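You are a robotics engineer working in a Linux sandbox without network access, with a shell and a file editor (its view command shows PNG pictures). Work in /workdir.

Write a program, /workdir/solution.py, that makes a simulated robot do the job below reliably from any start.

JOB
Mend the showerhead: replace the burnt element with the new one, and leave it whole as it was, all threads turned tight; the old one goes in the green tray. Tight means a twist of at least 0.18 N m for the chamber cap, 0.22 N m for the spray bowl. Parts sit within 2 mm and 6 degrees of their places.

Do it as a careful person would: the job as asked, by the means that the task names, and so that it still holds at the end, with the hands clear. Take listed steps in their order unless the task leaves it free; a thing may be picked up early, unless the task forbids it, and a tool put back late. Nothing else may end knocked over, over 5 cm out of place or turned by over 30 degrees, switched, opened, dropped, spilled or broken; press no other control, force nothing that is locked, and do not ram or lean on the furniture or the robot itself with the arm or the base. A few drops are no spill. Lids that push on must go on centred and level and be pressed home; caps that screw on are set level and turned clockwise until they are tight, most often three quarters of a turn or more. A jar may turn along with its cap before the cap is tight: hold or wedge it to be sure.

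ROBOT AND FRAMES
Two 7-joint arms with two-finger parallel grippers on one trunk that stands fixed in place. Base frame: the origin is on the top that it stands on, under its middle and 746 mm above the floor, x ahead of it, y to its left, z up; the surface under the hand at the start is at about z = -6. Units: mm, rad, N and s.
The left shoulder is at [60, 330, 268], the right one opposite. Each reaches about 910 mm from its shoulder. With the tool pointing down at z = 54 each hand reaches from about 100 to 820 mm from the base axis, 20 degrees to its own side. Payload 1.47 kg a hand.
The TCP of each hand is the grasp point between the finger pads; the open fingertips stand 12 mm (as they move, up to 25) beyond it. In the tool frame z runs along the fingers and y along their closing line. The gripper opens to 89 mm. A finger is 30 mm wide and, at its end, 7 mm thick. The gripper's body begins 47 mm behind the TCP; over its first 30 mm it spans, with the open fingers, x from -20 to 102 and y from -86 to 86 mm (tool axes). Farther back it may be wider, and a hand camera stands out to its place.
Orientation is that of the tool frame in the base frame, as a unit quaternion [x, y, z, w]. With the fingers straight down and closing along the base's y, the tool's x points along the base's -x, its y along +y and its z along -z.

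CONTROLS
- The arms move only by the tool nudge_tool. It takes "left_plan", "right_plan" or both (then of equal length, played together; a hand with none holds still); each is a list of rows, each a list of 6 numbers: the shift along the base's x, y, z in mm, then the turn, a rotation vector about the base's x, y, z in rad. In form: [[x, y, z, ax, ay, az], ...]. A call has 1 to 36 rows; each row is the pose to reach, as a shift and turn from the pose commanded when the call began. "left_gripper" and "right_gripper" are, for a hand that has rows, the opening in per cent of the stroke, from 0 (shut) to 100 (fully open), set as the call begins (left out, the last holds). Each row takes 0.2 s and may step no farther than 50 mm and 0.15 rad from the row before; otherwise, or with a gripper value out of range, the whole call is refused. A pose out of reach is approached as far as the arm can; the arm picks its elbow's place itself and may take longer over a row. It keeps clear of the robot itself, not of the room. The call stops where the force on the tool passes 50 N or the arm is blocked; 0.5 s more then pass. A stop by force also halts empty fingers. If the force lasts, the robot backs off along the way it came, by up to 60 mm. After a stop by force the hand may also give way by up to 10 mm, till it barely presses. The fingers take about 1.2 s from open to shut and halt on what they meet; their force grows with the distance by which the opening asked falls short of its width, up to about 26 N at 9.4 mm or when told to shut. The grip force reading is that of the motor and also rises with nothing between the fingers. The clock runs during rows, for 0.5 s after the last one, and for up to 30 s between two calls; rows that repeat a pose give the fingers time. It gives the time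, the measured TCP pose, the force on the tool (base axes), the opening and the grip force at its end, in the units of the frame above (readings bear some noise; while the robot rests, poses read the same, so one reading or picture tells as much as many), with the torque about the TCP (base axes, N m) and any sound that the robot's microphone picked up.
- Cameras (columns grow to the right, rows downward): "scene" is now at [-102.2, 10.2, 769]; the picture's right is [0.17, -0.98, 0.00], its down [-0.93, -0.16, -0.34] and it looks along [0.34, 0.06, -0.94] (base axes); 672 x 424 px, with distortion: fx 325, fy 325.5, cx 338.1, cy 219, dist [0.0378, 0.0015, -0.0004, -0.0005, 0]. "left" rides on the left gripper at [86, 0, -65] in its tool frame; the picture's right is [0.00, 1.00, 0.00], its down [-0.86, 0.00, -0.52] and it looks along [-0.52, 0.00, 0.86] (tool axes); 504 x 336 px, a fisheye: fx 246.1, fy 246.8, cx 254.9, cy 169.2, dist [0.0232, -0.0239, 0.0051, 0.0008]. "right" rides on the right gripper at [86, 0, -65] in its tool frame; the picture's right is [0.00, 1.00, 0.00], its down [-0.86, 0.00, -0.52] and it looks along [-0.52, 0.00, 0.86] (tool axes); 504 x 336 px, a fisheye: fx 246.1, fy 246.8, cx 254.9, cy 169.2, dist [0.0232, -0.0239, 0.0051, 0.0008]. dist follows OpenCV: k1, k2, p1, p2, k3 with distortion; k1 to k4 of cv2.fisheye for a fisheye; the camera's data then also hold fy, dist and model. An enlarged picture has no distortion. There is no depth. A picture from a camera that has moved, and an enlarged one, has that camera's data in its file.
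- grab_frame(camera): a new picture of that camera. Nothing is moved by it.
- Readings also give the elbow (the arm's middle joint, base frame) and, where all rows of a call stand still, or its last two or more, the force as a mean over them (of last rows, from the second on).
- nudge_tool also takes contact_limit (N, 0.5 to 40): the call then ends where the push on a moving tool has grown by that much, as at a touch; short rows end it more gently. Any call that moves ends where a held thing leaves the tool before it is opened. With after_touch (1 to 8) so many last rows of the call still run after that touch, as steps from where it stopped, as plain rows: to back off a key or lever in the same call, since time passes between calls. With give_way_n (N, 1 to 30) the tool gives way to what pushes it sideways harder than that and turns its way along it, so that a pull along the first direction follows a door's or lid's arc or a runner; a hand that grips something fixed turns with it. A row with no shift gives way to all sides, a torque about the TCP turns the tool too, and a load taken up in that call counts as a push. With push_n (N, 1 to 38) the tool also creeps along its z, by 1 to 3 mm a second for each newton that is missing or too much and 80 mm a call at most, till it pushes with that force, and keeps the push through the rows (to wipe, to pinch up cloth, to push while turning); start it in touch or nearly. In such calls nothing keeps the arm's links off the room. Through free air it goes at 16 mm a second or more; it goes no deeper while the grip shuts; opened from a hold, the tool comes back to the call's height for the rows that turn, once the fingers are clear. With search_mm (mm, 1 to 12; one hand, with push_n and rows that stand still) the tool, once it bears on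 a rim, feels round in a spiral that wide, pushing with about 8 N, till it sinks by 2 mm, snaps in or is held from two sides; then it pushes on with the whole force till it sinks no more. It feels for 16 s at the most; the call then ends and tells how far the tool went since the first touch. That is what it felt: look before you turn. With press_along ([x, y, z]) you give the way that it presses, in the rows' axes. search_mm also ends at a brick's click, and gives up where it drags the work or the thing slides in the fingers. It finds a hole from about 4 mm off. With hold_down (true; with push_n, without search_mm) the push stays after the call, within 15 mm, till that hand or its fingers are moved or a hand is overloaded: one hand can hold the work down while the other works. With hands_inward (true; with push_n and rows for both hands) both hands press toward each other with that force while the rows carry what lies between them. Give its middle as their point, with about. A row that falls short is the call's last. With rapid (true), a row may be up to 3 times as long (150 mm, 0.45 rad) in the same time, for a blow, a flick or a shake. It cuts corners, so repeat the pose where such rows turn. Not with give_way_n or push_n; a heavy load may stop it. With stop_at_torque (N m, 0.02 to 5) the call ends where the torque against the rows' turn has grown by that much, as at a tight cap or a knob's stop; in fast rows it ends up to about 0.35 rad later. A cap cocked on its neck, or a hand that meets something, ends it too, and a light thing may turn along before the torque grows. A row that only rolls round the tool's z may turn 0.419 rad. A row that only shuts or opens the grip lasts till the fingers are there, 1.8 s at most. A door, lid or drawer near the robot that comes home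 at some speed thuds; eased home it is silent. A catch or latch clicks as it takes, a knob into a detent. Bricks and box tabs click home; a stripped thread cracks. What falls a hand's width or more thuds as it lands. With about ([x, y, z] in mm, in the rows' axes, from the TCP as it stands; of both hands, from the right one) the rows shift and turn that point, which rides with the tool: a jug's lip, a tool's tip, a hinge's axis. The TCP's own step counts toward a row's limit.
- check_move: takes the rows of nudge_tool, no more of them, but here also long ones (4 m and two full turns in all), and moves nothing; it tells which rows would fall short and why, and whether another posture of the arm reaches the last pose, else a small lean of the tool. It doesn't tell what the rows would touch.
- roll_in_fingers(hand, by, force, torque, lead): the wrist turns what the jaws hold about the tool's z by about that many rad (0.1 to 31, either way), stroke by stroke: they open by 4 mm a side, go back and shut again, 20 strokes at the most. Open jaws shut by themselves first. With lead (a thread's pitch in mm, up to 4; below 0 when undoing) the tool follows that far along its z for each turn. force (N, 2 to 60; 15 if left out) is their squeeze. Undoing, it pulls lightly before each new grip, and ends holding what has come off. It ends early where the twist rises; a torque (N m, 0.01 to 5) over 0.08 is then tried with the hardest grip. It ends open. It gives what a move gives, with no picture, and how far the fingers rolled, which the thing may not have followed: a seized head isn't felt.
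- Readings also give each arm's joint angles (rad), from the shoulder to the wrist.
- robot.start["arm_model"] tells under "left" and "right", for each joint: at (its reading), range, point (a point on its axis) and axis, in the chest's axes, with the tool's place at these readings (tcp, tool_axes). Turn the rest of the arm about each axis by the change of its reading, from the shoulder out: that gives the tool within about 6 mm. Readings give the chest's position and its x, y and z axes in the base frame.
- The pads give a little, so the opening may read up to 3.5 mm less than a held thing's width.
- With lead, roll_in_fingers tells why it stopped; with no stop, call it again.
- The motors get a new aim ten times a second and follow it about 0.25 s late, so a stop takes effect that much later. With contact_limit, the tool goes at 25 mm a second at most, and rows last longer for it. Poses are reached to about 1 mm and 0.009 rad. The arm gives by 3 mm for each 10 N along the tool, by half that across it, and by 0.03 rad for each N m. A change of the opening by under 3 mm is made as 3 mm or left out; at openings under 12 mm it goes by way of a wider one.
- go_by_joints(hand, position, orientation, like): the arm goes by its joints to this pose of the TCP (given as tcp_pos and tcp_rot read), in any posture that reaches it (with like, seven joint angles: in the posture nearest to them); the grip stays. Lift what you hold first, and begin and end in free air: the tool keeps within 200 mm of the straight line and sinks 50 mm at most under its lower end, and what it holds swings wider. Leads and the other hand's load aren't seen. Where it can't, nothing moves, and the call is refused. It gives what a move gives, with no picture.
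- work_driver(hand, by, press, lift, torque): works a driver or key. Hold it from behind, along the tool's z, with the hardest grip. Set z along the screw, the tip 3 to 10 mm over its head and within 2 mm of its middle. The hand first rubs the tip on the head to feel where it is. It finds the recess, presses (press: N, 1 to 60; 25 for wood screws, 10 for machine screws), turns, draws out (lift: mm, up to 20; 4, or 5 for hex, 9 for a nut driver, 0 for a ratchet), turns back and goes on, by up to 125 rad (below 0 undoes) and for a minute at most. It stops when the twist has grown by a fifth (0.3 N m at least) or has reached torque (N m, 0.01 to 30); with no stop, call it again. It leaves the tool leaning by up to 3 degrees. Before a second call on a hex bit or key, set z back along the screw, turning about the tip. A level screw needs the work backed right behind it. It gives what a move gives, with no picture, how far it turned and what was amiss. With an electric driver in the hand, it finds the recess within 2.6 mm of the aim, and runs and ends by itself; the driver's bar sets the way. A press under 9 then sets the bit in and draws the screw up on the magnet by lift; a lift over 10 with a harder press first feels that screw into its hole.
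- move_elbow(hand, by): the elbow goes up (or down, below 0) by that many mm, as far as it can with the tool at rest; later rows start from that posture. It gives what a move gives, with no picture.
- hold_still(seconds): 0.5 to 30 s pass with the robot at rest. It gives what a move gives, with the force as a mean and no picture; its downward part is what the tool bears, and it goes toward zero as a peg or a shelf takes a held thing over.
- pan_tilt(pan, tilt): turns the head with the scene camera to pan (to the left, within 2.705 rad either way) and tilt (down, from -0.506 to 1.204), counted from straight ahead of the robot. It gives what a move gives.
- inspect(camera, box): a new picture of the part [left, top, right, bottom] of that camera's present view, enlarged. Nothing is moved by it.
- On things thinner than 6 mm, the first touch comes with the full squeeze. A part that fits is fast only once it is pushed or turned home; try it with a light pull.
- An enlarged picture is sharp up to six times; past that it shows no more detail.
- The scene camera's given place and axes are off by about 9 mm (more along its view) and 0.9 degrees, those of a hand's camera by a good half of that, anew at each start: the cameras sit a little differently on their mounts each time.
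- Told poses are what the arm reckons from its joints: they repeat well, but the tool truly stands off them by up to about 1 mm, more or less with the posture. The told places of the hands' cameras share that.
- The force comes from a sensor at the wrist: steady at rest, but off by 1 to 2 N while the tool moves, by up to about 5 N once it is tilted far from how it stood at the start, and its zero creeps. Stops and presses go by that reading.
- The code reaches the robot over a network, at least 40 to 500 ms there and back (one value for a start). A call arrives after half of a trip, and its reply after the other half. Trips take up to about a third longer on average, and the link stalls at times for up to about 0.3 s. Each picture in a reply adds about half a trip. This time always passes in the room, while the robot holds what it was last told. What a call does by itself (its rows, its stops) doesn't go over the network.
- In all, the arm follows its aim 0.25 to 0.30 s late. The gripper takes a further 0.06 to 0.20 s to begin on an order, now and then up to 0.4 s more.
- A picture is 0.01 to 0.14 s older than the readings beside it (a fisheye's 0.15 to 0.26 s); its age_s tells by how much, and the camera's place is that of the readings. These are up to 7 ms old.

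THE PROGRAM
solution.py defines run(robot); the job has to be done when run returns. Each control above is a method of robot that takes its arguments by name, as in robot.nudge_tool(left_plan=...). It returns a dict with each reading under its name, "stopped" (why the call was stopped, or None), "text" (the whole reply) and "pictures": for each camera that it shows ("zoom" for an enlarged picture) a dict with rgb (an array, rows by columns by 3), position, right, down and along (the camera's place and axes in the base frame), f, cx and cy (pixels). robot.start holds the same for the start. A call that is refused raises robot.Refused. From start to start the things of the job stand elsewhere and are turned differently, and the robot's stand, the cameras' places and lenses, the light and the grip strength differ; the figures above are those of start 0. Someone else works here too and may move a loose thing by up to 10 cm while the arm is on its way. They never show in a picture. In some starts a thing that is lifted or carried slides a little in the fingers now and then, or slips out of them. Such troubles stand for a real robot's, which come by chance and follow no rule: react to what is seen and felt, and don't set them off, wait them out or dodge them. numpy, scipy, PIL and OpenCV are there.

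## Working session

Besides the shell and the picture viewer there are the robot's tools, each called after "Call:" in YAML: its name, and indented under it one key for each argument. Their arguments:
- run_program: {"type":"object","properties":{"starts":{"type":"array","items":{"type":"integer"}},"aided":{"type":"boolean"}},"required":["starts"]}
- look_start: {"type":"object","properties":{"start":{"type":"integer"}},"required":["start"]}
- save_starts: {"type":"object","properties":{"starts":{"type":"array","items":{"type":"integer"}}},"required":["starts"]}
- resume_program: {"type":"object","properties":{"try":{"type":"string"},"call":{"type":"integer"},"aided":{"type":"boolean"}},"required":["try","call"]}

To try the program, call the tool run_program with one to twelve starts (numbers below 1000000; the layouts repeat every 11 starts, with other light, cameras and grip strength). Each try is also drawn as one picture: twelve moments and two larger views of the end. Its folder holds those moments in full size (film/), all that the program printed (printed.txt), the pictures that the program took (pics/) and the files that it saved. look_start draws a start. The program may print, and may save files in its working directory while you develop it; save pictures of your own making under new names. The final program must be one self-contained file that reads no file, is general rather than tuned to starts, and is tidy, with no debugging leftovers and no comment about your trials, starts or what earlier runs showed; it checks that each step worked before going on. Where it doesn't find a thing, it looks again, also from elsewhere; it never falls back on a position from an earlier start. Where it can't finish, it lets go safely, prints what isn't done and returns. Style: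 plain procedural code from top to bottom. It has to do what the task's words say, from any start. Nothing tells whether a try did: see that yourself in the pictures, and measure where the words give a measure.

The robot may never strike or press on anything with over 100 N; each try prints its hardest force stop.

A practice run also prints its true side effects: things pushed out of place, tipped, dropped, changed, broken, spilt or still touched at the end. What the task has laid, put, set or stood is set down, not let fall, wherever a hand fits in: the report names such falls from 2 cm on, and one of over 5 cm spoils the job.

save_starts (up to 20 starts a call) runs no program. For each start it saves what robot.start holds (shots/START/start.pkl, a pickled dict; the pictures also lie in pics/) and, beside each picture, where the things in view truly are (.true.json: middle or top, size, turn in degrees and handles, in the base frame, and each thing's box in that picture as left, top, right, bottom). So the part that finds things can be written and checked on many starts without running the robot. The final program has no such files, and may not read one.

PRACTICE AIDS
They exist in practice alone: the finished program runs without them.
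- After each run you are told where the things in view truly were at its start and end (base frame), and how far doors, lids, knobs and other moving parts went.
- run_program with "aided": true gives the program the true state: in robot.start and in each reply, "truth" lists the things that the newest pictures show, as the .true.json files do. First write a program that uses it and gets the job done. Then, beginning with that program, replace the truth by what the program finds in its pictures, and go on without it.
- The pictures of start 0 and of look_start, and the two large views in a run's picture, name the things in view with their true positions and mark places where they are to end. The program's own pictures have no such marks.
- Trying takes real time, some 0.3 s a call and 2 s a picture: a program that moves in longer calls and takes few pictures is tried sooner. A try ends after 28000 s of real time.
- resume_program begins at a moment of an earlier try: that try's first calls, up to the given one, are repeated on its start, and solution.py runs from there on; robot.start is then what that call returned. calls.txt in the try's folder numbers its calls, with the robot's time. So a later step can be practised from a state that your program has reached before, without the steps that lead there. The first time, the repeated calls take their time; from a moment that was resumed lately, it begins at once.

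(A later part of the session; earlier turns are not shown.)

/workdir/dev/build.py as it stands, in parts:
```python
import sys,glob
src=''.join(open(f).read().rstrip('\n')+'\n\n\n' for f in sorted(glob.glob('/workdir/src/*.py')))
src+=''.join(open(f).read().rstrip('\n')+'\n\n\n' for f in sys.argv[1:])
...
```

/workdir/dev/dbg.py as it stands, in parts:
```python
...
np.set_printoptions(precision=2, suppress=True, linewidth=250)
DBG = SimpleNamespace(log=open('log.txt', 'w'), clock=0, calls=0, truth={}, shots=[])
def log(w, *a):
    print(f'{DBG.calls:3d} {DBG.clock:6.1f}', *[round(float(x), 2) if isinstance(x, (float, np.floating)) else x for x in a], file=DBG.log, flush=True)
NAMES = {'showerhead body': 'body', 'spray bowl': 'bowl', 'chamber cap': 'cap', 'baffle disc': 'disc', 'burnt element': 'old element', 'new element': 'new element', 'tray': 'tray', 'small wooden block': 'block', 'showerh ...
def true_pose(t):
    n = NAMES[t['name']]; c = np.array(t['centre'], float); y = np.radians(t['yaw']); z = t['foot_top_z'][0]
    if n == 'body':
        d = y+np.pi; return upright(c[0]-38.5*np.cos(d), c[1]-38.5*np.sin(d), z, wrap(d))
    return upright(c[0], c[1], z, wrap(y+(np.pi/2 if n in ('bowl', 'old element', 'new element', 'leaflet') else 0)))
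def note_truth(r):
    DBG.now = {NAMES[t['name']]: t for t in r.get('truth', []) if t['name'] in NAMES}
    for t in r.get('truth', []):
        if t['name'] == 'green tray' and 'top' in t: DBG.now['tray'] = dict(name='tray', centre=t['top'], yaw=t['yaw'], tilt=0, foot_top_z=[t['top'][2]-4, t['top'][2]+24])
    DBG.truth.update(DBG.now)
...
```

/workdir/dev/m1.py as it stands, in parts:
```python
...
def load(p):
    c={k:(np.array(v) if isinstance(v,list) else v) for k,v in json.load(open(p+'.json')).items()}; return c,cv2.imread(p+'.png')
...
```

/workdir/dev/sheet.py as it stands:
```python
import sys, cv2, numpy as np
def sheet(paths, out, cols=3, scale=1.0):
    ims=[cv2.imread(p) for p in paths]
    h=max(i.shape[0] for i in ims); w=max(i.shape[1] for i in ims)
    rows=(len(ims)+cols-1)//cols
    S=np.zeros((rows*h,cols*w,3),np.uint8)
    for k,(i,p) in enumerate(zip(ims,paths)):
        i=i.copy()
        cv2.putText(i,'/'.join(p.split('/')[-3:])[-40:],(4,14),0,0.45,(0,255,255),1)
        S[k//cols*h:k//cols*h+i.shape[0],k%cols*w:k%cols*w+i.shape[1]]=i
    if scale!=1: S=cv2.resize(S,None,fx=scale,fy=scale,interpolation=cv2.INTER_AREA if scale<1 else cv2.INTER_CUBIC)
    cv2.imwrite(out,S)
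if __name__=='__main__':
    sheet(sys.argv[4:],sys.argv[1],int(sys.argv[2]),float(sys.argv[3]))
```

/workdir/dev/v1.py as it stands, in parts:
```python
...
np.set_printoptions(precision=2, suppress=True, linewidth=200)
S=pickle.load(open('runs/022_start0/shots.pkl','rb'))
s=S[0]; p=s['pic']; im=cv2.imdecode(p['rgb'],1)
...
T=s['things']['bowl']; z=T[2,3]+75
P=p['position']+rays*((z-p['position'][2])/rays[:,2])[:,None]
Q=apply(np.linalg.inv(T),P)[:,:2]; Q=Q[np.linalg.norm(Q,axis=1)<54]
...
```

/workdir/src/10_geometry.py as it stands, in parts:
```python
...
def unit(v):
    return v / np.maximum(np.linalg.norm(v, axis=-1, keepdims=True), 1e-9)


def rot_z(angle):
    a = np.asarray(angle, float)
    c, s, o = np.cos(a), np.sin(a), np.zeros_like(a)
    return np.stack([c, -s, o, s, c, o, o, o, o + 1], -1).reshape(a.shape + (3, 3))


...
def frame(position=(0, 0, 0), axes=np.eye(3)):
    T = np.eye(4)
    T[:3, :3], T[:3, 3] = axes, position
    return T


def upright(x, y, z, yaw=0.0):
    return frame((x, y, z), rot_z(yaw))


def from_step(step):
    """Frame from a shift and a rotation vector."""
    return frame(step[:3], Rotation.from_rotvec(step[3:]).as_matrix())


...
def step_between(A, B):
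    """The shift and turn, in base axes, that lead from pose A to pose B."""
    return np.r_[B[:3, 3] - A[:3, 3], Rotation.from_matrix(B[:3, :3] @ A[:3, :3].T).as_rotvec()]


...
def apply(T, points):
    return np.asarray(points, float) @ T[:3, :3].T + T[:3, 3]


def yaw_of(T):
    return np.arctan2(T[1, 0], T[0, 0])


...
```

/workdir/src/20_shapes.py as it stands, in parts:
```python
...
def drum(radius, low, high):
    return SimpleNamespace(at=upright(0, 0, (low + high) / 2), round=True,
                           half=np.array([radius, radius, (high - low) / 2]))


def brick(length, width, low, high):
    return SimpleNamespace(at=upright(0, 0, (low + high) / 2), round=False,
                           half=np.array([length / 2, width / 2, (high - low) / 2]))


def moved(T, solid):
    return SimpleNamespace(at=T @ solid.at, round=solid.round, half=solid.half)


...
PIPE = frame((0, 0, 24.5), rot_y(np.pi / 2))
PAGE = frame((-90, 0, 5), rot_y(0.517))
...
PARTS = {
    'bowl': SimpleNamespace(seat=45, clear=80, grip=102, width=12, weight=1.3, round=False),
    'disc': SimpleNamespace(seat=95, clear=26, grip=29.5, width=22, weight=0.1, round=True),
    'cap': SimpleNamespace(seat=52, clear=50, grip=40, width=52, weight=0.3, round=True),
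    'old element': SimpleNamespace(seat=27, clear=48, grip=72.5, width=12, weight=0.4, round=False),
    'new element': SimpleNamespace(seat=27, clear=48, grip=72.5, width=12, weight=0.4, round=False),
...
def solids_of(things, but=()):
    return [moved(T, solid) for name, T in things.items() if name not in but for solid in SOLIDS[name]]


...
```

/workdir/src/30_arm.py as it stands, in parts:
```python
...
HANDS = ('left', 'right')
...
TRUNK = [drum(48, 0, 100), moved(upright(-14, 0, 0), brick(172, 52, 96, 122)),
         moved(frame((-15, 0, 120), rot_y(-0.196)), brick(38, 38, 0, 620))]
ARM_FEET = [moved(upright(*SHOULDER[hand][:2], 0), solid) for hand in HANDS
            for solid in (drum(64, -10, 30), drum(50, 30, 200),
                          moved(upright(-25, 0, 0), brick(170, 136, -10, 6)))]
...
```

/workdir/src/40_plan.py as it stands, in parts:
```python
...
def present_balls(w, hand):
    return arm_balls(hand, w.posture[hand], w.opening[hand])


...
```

View /tmp/v.png

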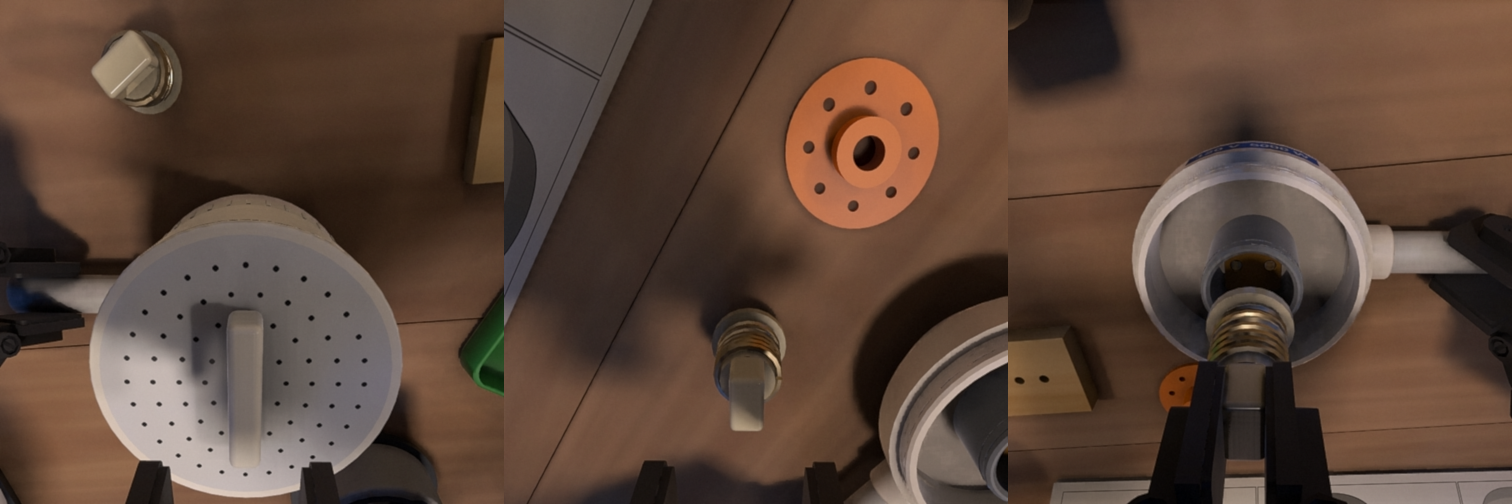

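```bash
cd /workdir && cat > src/60_edges.py <<'E'
# ---------------------------------------------------------------- fitting edges to pictures

# An edge is a table of rows: a point, the direction of the edge there, and a radius. The radius is
# zero for a sharp edge; else the row stands for the outline, on one side, of a cylinder round the point.

def ring(radius, height, count, x=0.0, y=0.0):
    turns = rot_z(np.linspace(0, 2 * np.pi, count, endpoint=False))
    return np.c_[radius * turns[..., 0] + (x, y, height), turns[..., 1], np.zeros(count)]


def line(a, b, count, radius=0.0):
    points = np.linspace(a, b, 2 * count + 1)[1::2]
    return np.c_[points, np.tile(np.r_[unit(np.subtract(b, a)), radius], (count, 1))]


def flanks(radius, low, high, count):
    return np.vstack([line((0, 0, low), (0, 0, high), count, side * radius) for side in (1, -1)])


def oblong(length, width, height, count, corner=1.0):
    x, y, along = length / 2, width / 2, round(count * length / (length + width) / 2)
    return np.vstack([edge for s in (1, -1) for edge in (
        line((corner - x, s * y, height), (x - corner, s * y, height), along),
        line((s * x, corner - y, height), (s * x, y - corner, height), count // 2 - along))])


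def placed(T, edges):
    edges = np.vstack(edges)
    return np.c_[apply(T, edges[:, :3]), edges[:, 3:6] @ T[:3, :3].T, edges[:, 6]]


NOZZLES = [ring(1.1, 75, 4, radius * np.sin(a), radius * np.cos(a))
           for radius, count in ((15.5, 10), (25.5, 16), (35.5, 22), (45.5, 28))
           for a in np.linspace(0, 2 * np.pi, count, endpoint=False)]
PRINTED = ([line((0, -200, v), (0, 200, v), 20) for v in (6, 136, 266)]
           + [line((0, u, 10), (0, u, 262), 12) for u in (-202, 101, 202)]
           + [line((0, u, 140), (0, u, 262), 6) for u in (0, -99)])
ELEMENT_EDGES = [ring(16, 12, 20), oblong(22, 12, 62, 20)]
EDGES = {
    'body': [ring(52, 55, 32), ring(48, 55, 32), ring(22, 62, 16), placed(PIPE, [flanks(11, 70, 128, 10)])],
    'bowl': [ring(59, 74, 48), oblong(60, 12, 89, 24)],
    'cap': [ring(25.5, 43, 32), ring(26, 0, 32), flanks(26, 0, 42, 6), ring(5, 55, 8)],
    'disc': [ring(28, 3, 40), ring(11, 17, 16), ring(5.5, 17, 12)],
    'old element': ELEMENT_EDGES,
    'new element': ELEMENT_EDGES,
    'tray': [oblong(130, 100, 28, 48, 12)],
    'block': [oblong(60, 60, 14, 32, 3)],
    'leaflet': [placed(PAGE, PRINTED)],
}


def model_of(things):
    """Edges and solids of things that keep these poses to each other."""
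    return SimpleNamespace(edges=np.vstack([placed(T, EDGES[name]) for name, T in things.items()]),
                           solids=solids_of(things))


def hidden_by(solids, eye, points, skin=0.0):
    """Which of the points lie behind one of the solids, each made thinner by the skin."""
    hidden = np.zeros(len(points), bool)
    for solid in solids:
        start, half = (eye - solid.at[:3, 3]) @ solid.at[:3, :3], solid.half - skin
        ray = (points - eye) @ solid.at[:3, :3] + 1e-9
        middle, spread = -start / ray, np.abs(half / ray)
        if solid.round:
            length = (ray[:, :2] ** 2).sum(1)
            middle[:, 0] = -(ray[:, :2] @ start[:2]) / length
            square = middle[:, 0] ** 2 + (half[0] ** 2 - start[:2] @ start[:2]) / length
            spread[:, 0] = np.sign(square) * np.sqrt(np.abs(square))
        hidden |= np.maximum((middle - spread).max(1), 0) < np.minimum((middle + spread).min(1), 1)
    return hidden


def project(view, points):
    p = (points - view.pose[:3, 3]) @ view.pose[:3, :3]
    return view.centre + view.f * p[..., :2] / np.maximum(p[..., 2:], 1)


def in_sight(view, points, solids=()):
    pixels = project(view, points)
    inside = ((pixels > 4) & (pixels < np.array(view.image.shape[1::-1]) - 5)).all(-1)
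    return inside & ~hidden_by([*view.robot, *solids], view.pose[:3, 3], points)


def sample(image, pixels):
    """Values of an image between its pixels; zero outside."""
    return cv2.remap(image, pixels.astype(np.float32), None, cv2.INTER_LINEAR)


def outline(view, model, T):
    """Points of the model's edges that face the camera, and the edges' normals in the picture."""
    eye, edges = view.pose[:3, 3], placed(T, [model.edges])
    points, along, radius = edges[:, :3], edges[:, 3:6], edges[:, 6:]
    aside = np.cross(along, eye - points)
    lean = radius / np.maximum(np.linalg.norm(aside, axis=1, keepdims=True), np.abs(radius) + 1)
    points = points + radius * (np.sqrt(1 - lean ** 2) * unit(aside) + lean * np.cross(unit(aside), along))
    facing = ~hidden_by([moved(T, solid) for solid in model.solids], eye, points, 1.0)
    way = unit(project(view, points + along) - project(view, points))
    return points[facing], (way[:, ::-1] * (1, -1))[facing]


def grain_of(view, blur):
    """At each pixel the cosine and sine of twice the edge's direction, scaled by how distinct it is."""
    gx, gy = (cv2.Sobel(view.image, -1, *order, scale=1 / 8) for order in ((1, 0), (0, 1)))
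    tensor = np.dstack([(gx * gx - gy * gy).sum(2), 2 * (gx * gy).sum(2), (gx * gx + gy * gy).sum(2)])
    tensor = cv2.GaussianBlur(tensor, (0, 0), blur)
    return tensor[..., :2] / (tensor[..., 2:] + 2 * np.median(tensor[..., 2]) + 2e-4 / blur)


def agreement(grain, pixels, normals):
    """For each row of pixels, how well the picture's edges there agree with these normals; at most 1."""
    doubled = np.c_[normals[:, 0] ** 2 - normals[:, 1] ** 2, 2 * normals.prod(1)]
    return (sample(grain, pixels) * doubled).sum((1, 2)) / len(normals)


def match(view, model, T, solids=()):
    """How well the model at this pose explains the picture, from 0 to 1. Edges out of sight count little."""
    points, normals = outline(view, model, T)
    seen = in_sight(view, points, solids)
    if seen.sum() < 8:
        return 0.0
    return agreement(view.grain, project(view, points[seen])[None], normals[seen])[0] * min(1, 0.35 + seen.mean())


def nearest_edges(view, pixels, normals, reach):
    """Where the picture has an edge near each of the pixels, along its normal, and how distinct that is."""
    steps = np.arange(-2 * reach - 1, 2 * reach + 1.1, 0.5)
    profile = sample(view.image, pixels[:, None] + steps[:, None] * normals[:, None])
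    slope = np.linalg.norm(profile[:, 2:] - profile[:, :-2], axis=2)
    before, here, after = slope[:, :-2], slope[:, 1:-1], slope[:, 2:]
    distinct = (here > before) * (here >= after) * here ** 2 / (here ** 2 + 0.04 ** 2)
    best = np.arange(len(pixels)), (distinct * np.exp(-0.5 * (steps[2:-2] / reach) ** 2)).argmax(1)
    offset = steps[2:-2] + 0.25 * (after - before) / np.maximum(2 * here - before - after, 1e-6)
    return pixels + np.clip(offset[best], steps[0], steps[-1])[:, None] * normals, distinct[best]


def fit(views, model, T, play, camera_play=(0,) * 6, pivot=None, solids=(), reach=5.0):
    """The pose near T at which the model's edges lie on those of the views, and the step that corrects
    their camera. The plays tell how far each may be off along and about the axes of the pivot or camera."""
    pivot = T if pivot is None else pivot
    plays, x = np.r_[play, camera_play], np.zeros(12)

    def posed(x):
        fix = from_step(plays[6:] * x[6:])
        return (pivot @ from_step(plays[:6] * x[:6]) @ np.linalg.inv(pivot) @ T,
                [SimpleNamespace(**{**vars(view), 'pose': view.pose @ fix}) for view in views])

    def misses(x):
        pose, turned = posed(x)
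        return np.concatenate([((project(view, apply(pose, points)) - found) * normals).sum(1)
                               for view, (points, normals, found, _) in zip(turned, pairs)])

    for reach in np.geomspace(reach, 1.2, 6):
        pose, turned, pairs = *posed(x), []
        for view in turned:
            points, normals = outline(view, model, pose)
            seen = in_sight(view, points, solids)
            if seen.sum() < 8:
                return T, np.zeros(6)
            pairs.append((apply(np.linalg.inv(pose), points[seen]), normals[seen],
                          *nearest_edges(view, project(view, points[seen]), normals[seen], reach)))
        miss = misses(x)
        slopes = np.array([(misses(x + step) - miss) * 100 if step @ plays else 0 * miss for step in np.eye(12) / 100])
        for _ in range(4):
            weighted = slopes * np.concatenate([pair[3] for pair in pairs]) / (1 + (2 * miss / reach) ** 2)
            x -= np.linalg.solve(weighted @ slopes.T + np.eye(12), weighted @ miss + x)
            miss = misses(x)
    return posed(x)[0], plays[6:] * x[6:]


def search(view, model, places, yaws, solids=()):
    """The poses, among the places and yaws given, at which the model agrees best with the picture."""
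    pitch = np.linalg.norm(places[1] - places[0])
    grain = grain_of(view, max(1, 0.3 * pitch * view.f / np.linalg.norm(places.mean(0) - view.pose[:3, 3])))
    tiles = np.unique(places[:, :2] // (20 * pitch), axis=0, return_inverse=True)[1].ravel()
    found = []
    for tile, yaw in product(range(tiles.max() + 1), yaws):
        near = places[tiles == tile]
        points, normals = outline(view, model, upright(*near.mean(0), yaw))
        if len(points):
            scores = agreement(grain, project(view, points + (near - near.mean(0))[:, None]), normals)
            found.append((scores.max(), upright(*near[scores.argmax()], yaw)))
    return [T for _, T in sorted(found, key=lambda pair: -pair[0])]


def view_from(picture, fix, robot):
    pose = frame(picture['position'], np.c_[picture['right'], picture['down'], picture['along']])
    image = cv2.GaussianBlur(np.log(picture['rgb'].astype(np.float32) + 25), (0, 0), 0.8)
    view = SimpleNamespace(pose=pose @ fix, f=picture['f'], centre=np.array([picture['cx'], picture['cy']]),
                           image=image, robot=robot)
    view.grain = grain_of(view, 1.0)
    return view


def robot_solids(w, camera):
    """What of the robot may stand between a camera and the things."""
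    solids = TRUNK + ARM_FEET
    for hand in HANDS:
        centres, radii = present_balls(w, hand)
        if hand != camera:
            solids = solids + [moved(frame(centre), drum(0.9 * radius, -0.8 * radius, 0.8 * radius))
                               for centre, radius in zip(centres[0], radii)]
        for side, (thickness, tip) in product((1, -1), ((12, 26), (26, 2))):
            middle = frame((0, side * (w.opening[hand] + thickness - 2) / 2, 0))
            solids = solids + [moved(w.pose[hand] @ middle, brick(32, thickness, -60, tip))]
    return solids
E
cat > dev/vlib.py <<'E'
import pickle,glob,time,sys
for f in sorted(glob.glob('/workdir/src/*.py')): exec(open(f).read())
np.set_printoptions(precision=2, suppress=True, linewidth=200)
exec(open('/workdir/dev/dbg.py').read().split('def note_truth')[0].replace("open('log.txt', 'w')","sys.stdout"))
def load_shots(d):
    S=pickle.load(open(d+'/shots.pkl','rb'))
    for s in S: s['dir']=d
    return S
def view_of_shot(s,fix=None):
    p=dict(s['pic']); p['rgb']=cv2.imdecode(p['rgb'],1)
    w=SimpleNamespace(pose=s['pose'],posture=s['posture'],opening=s['opening'])
    v=view_from(p,s.get('fix',np.eye(4)) if fix is None else fix,robot_solids(w,s['camera'])); v.rgb=p['rgb']; return v
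def draw(v,model,T,solids=(),size=400,crop=True,text='',im=None,col=(0,255,0)):
    pts,n=outline(v,model,T); seen=in_sight(v,pts,solids); px=project(v,pts)
    if crop:
        c=(px.min(0)+px.max(0))/2; h=(px.max(0)-px.min(0)).max()*0.62
    else: h=max(v.rgb.shape)/2; c=np.array([h,h])
    k=size/2/h; M=np.array([[k,0,size/2-k*c[0]],[0,k,size/2-k*c[1]]])
    if im is None:
        im=cv2.warpAffine(v.rgb[...,::-1].copy(),M,(size,size),flags=cv2.INTER_CUBIC); im=(255*(im/max(np.percentile(im,99.5),1)).clip(0,1)**0.8).astype(np.uint8)
    q=px*k+M[:,2]
    for p,m,s in zip(q,n,seen):
        t=np.array([-m[1],m[0]])*2
        cv2.line(im,tuple(((p-t)*16).astype(int).tolist()),tuple(((p+t)*16).astype(int).tolist()),col if s else (0,0,255),1,cv2.LINE_AA,4)
    cv2.putText(im,text,(3,14),0,0.45,(0,255,255),1); return im
def sheet(ims,cols,out='/tmp/v.png'):
    ims=list(ims)
    while len(ims)%cols: ims.append(0*ims[0])
    cv2.imwrite(out,np.vstack([np.hstack(ims[i:i+cols]) for i in range(0,len(ims),cols)]))
E
cat > dev/v2.py <<'E'
exec(open('dev/vlib.py').read())
S=load_shots('runs/022_start0'); ims=[]
for s in S:
    if not s['tag'].startswith('look'): continue
    n=s['tag'][5:]; v=view_of_shot(s); T=true_pose(s['truth'][n])
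    th={n:np.eye(4)}
    if n in s['mounted']:
        B=np.linalg.inv(T)@true_pose(s['truth']['body']); B[:3,3]=0,0,-PARTS[n].seat
        th={'body':B,**{m:B@upright(0,0,PARTS[m].seat,np.pi/2) for m in s['mounted']},n:np.eye(4)}
    m=model_of(th); t=time.time()
    places=T[:3,3]+np.array(list(product(np.arange(-30,31,1.5),np.arange(-30,31,1.5),[0])))
    c=search(v,m,places,[yaw_of(T)])[0]
    F=fit([v],m,c,[5,5,5,0,0,.1])[0]
    if n=='bowl': m.edges=np.vstack([m.edges]+NOZZLES); F=fit([v],m,F,[5,5,5,0,0,.1],reach=2.5)[0]
    print(n,step_between(T,F),round(match(v,m,F),2),round(time.time()-t,2))
    ims.append(draw(v,m,F,text=n,size=380))
sheet(ims[:12],4)
E
python3 dev/v2.py
```

```text
bowl [-2.41  4.09 -4.26  0.    0.   -0.  ] 0.64 0.1
disc [ 1.7  -4.42 -1.51  0.    0.    0.02] 0.75 0.07
cap [4.03 1.04 1.04 0.   0.   0.01] 0.65 0.06
old element [ 0.25 -3.95 -1.65  0.    0.   -0.01] 0.72 0.06
new element [ 2.61  3.76 -3.08  0.    0.    0.02] 0.85 0.04
new element [ 1.22 -4.29 -2.14  0.    0.    0.  ] 0.75 0.05
cap [-1.19  5.22 -1.69  0.    0.   -0.  ] 0.87 0.05
cap [ 4.52 -0.69  2.31  0.    0.    0.01] 0.61 0.06
disc [ 21.31 -28.46   0.03   0.     0.    -0.  ] 0.17 0.04
disc [ 1.12 -4.93 -1.65  0.    0.   -0.  ] 0.93 0.04
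disc [ 4.21 -3.56 -0.73  0.    0.   -0.01] 0.8 0.07
bowl [-3.47  4.38 -4.4   0.    0.   -0.  ] 0.66 0.07
bowl [-2.25  3.73 -4.31  0.    0.   -0.  ] 0.64 0.11
```

View /tmp/v.png

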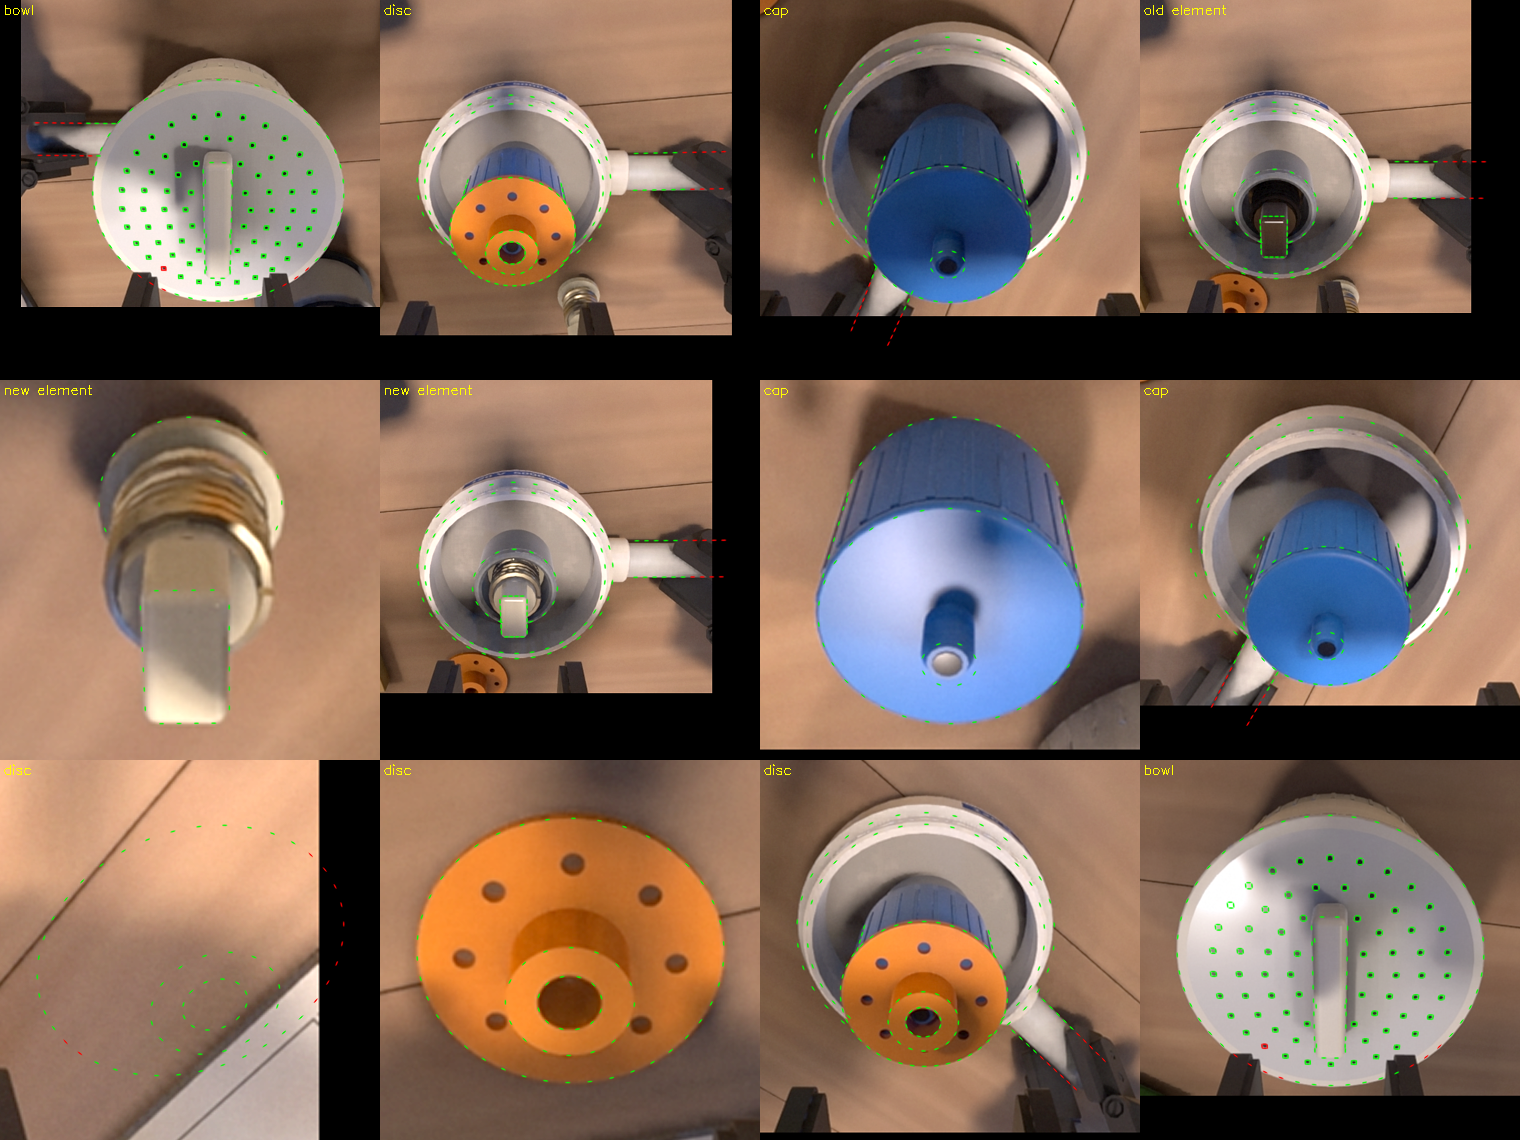

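```bash
cd /workdir && python3 - <<'E'
p='src/60_edges.py'; s=open(p).read()
a=s.index('def fit('); b=s.index('def search(')
s=s[:a]+'''def fit(view, model, T, play, reach, solids=(), pivot=None):
    """The pose near T at which the model's edges lie on those in the picture, sought within a reach in pixels.
    The play tells how far T may be off along and about its own axes, or those of the pivot."""
    pivot = T if pivot is None else pivot
    on_pivot, x = np.linalg.inv(pivot) @ T, np.zeros(6)
    for reach in np.geomspace(reach, 1.2, 6):
        points, normals = outline(view, model, T)
        seen = in_sight(view, points, solids)
        if seen.sum() < 8:
            break
        found, distinct = nearest_edges(view, project(view, points[seen]), normals[seen], reach)
        points, normals = apply(np.linalg.inv(T), points[seen]), normals[seen]
        for _ in range(3):
            trials = [pivot @ from_step(play * (x + step)) @ on_pivot for step in np.eye(7, 6) / 100]
            *varied, miss = [((project(view, apply(trial, points)) - found) * normals).sum(1) for trial in trials]
            slopes = 100 * (varied - miss)
            weighted = slopes * distinct / (1 + (2 * miss / reach) ** 2)
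            x -= np.linalg.solve(weighted @ slopes.T + np.eye(6), weighted @ miss + x)
        T = pivot @ from_step(play * x) @ on_pivot
    return T


'''+s[b:]
s=s.replace("def search(view, model, places, yaws, solids=()):","def search(view, model, places, pitch, yaws):").replace("    pitch = np.linalg.norm(places[1] - places[0])\n","")
open(p,'w').write(s)
E
ls runs/014_start3/pics; python3 - <<'E'
import pickle
s=pickle.load(open('/workdir/shots/3/start.pkl','rb'))
print(s.keys()); print({k:v for k,v in s['pictures']['left'].items() if k!='rgb'})
E
python3 dev/sheet.py /tmp/v.png 3 0.78 $(for i in 1 2 4 6 7 8; do ls runs/014_start$i/pics/*_scene.png | sed -n 2p; done) $(ls runs/022_start9/pics/*_scene.png | sed -n 2p) $(ls runs/022_start10/pics/*_scene.png | sed -n '2p;4p')
```

```text
000_left.json
000_left.png
000_right.json
000_right.png
000_scene.json
000_scene.png
007_scene.json
007_scene.png
008_left.json
008_left.png
009_right.json
009_right.png
010_zoom.json
010_zoom.png
011_zoom.json
011_zoom.png
012_zoom.json
012_zoom.png
dict_keys(['stopped', 'text', 'clock', 'left_tcp_pos', 'left_tcp_rot', 'left_force', 'left_wrist_torque', 'left_gripper_width', 'left_grasp_force', 'left_joint angles', 'left_elbow', 'right_tcp_pos', 'right_tcp_rot', 'right_force', 'right_wrist_torque', 'right_gripper_width', 'right_grasp_force', 'right_joint angles', 'right_elbow', 'chest position', 'chest axes', 'head pan, tilt', 'pictures', 'arm_model'])
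{'position': array([324.7, 491.3, 345.3]), 'right': array([-0.e+00,  1.e+00,  2.e-04]), 'down': array([ 8.554e-01, -1.000e-04,  5.180e-01]), 'along': array([ 5.180e-01,  2.000e-04, -8.554e-01]), 'f': 246.1, 'cx': 254.9, 'cy': 169.2, 'fy': 246.8, 'dist': array([ 0.0232, -0.0239,  0.0051,  0.0008]), 'model': 'fisheye', 'age_s': 0.235}
```

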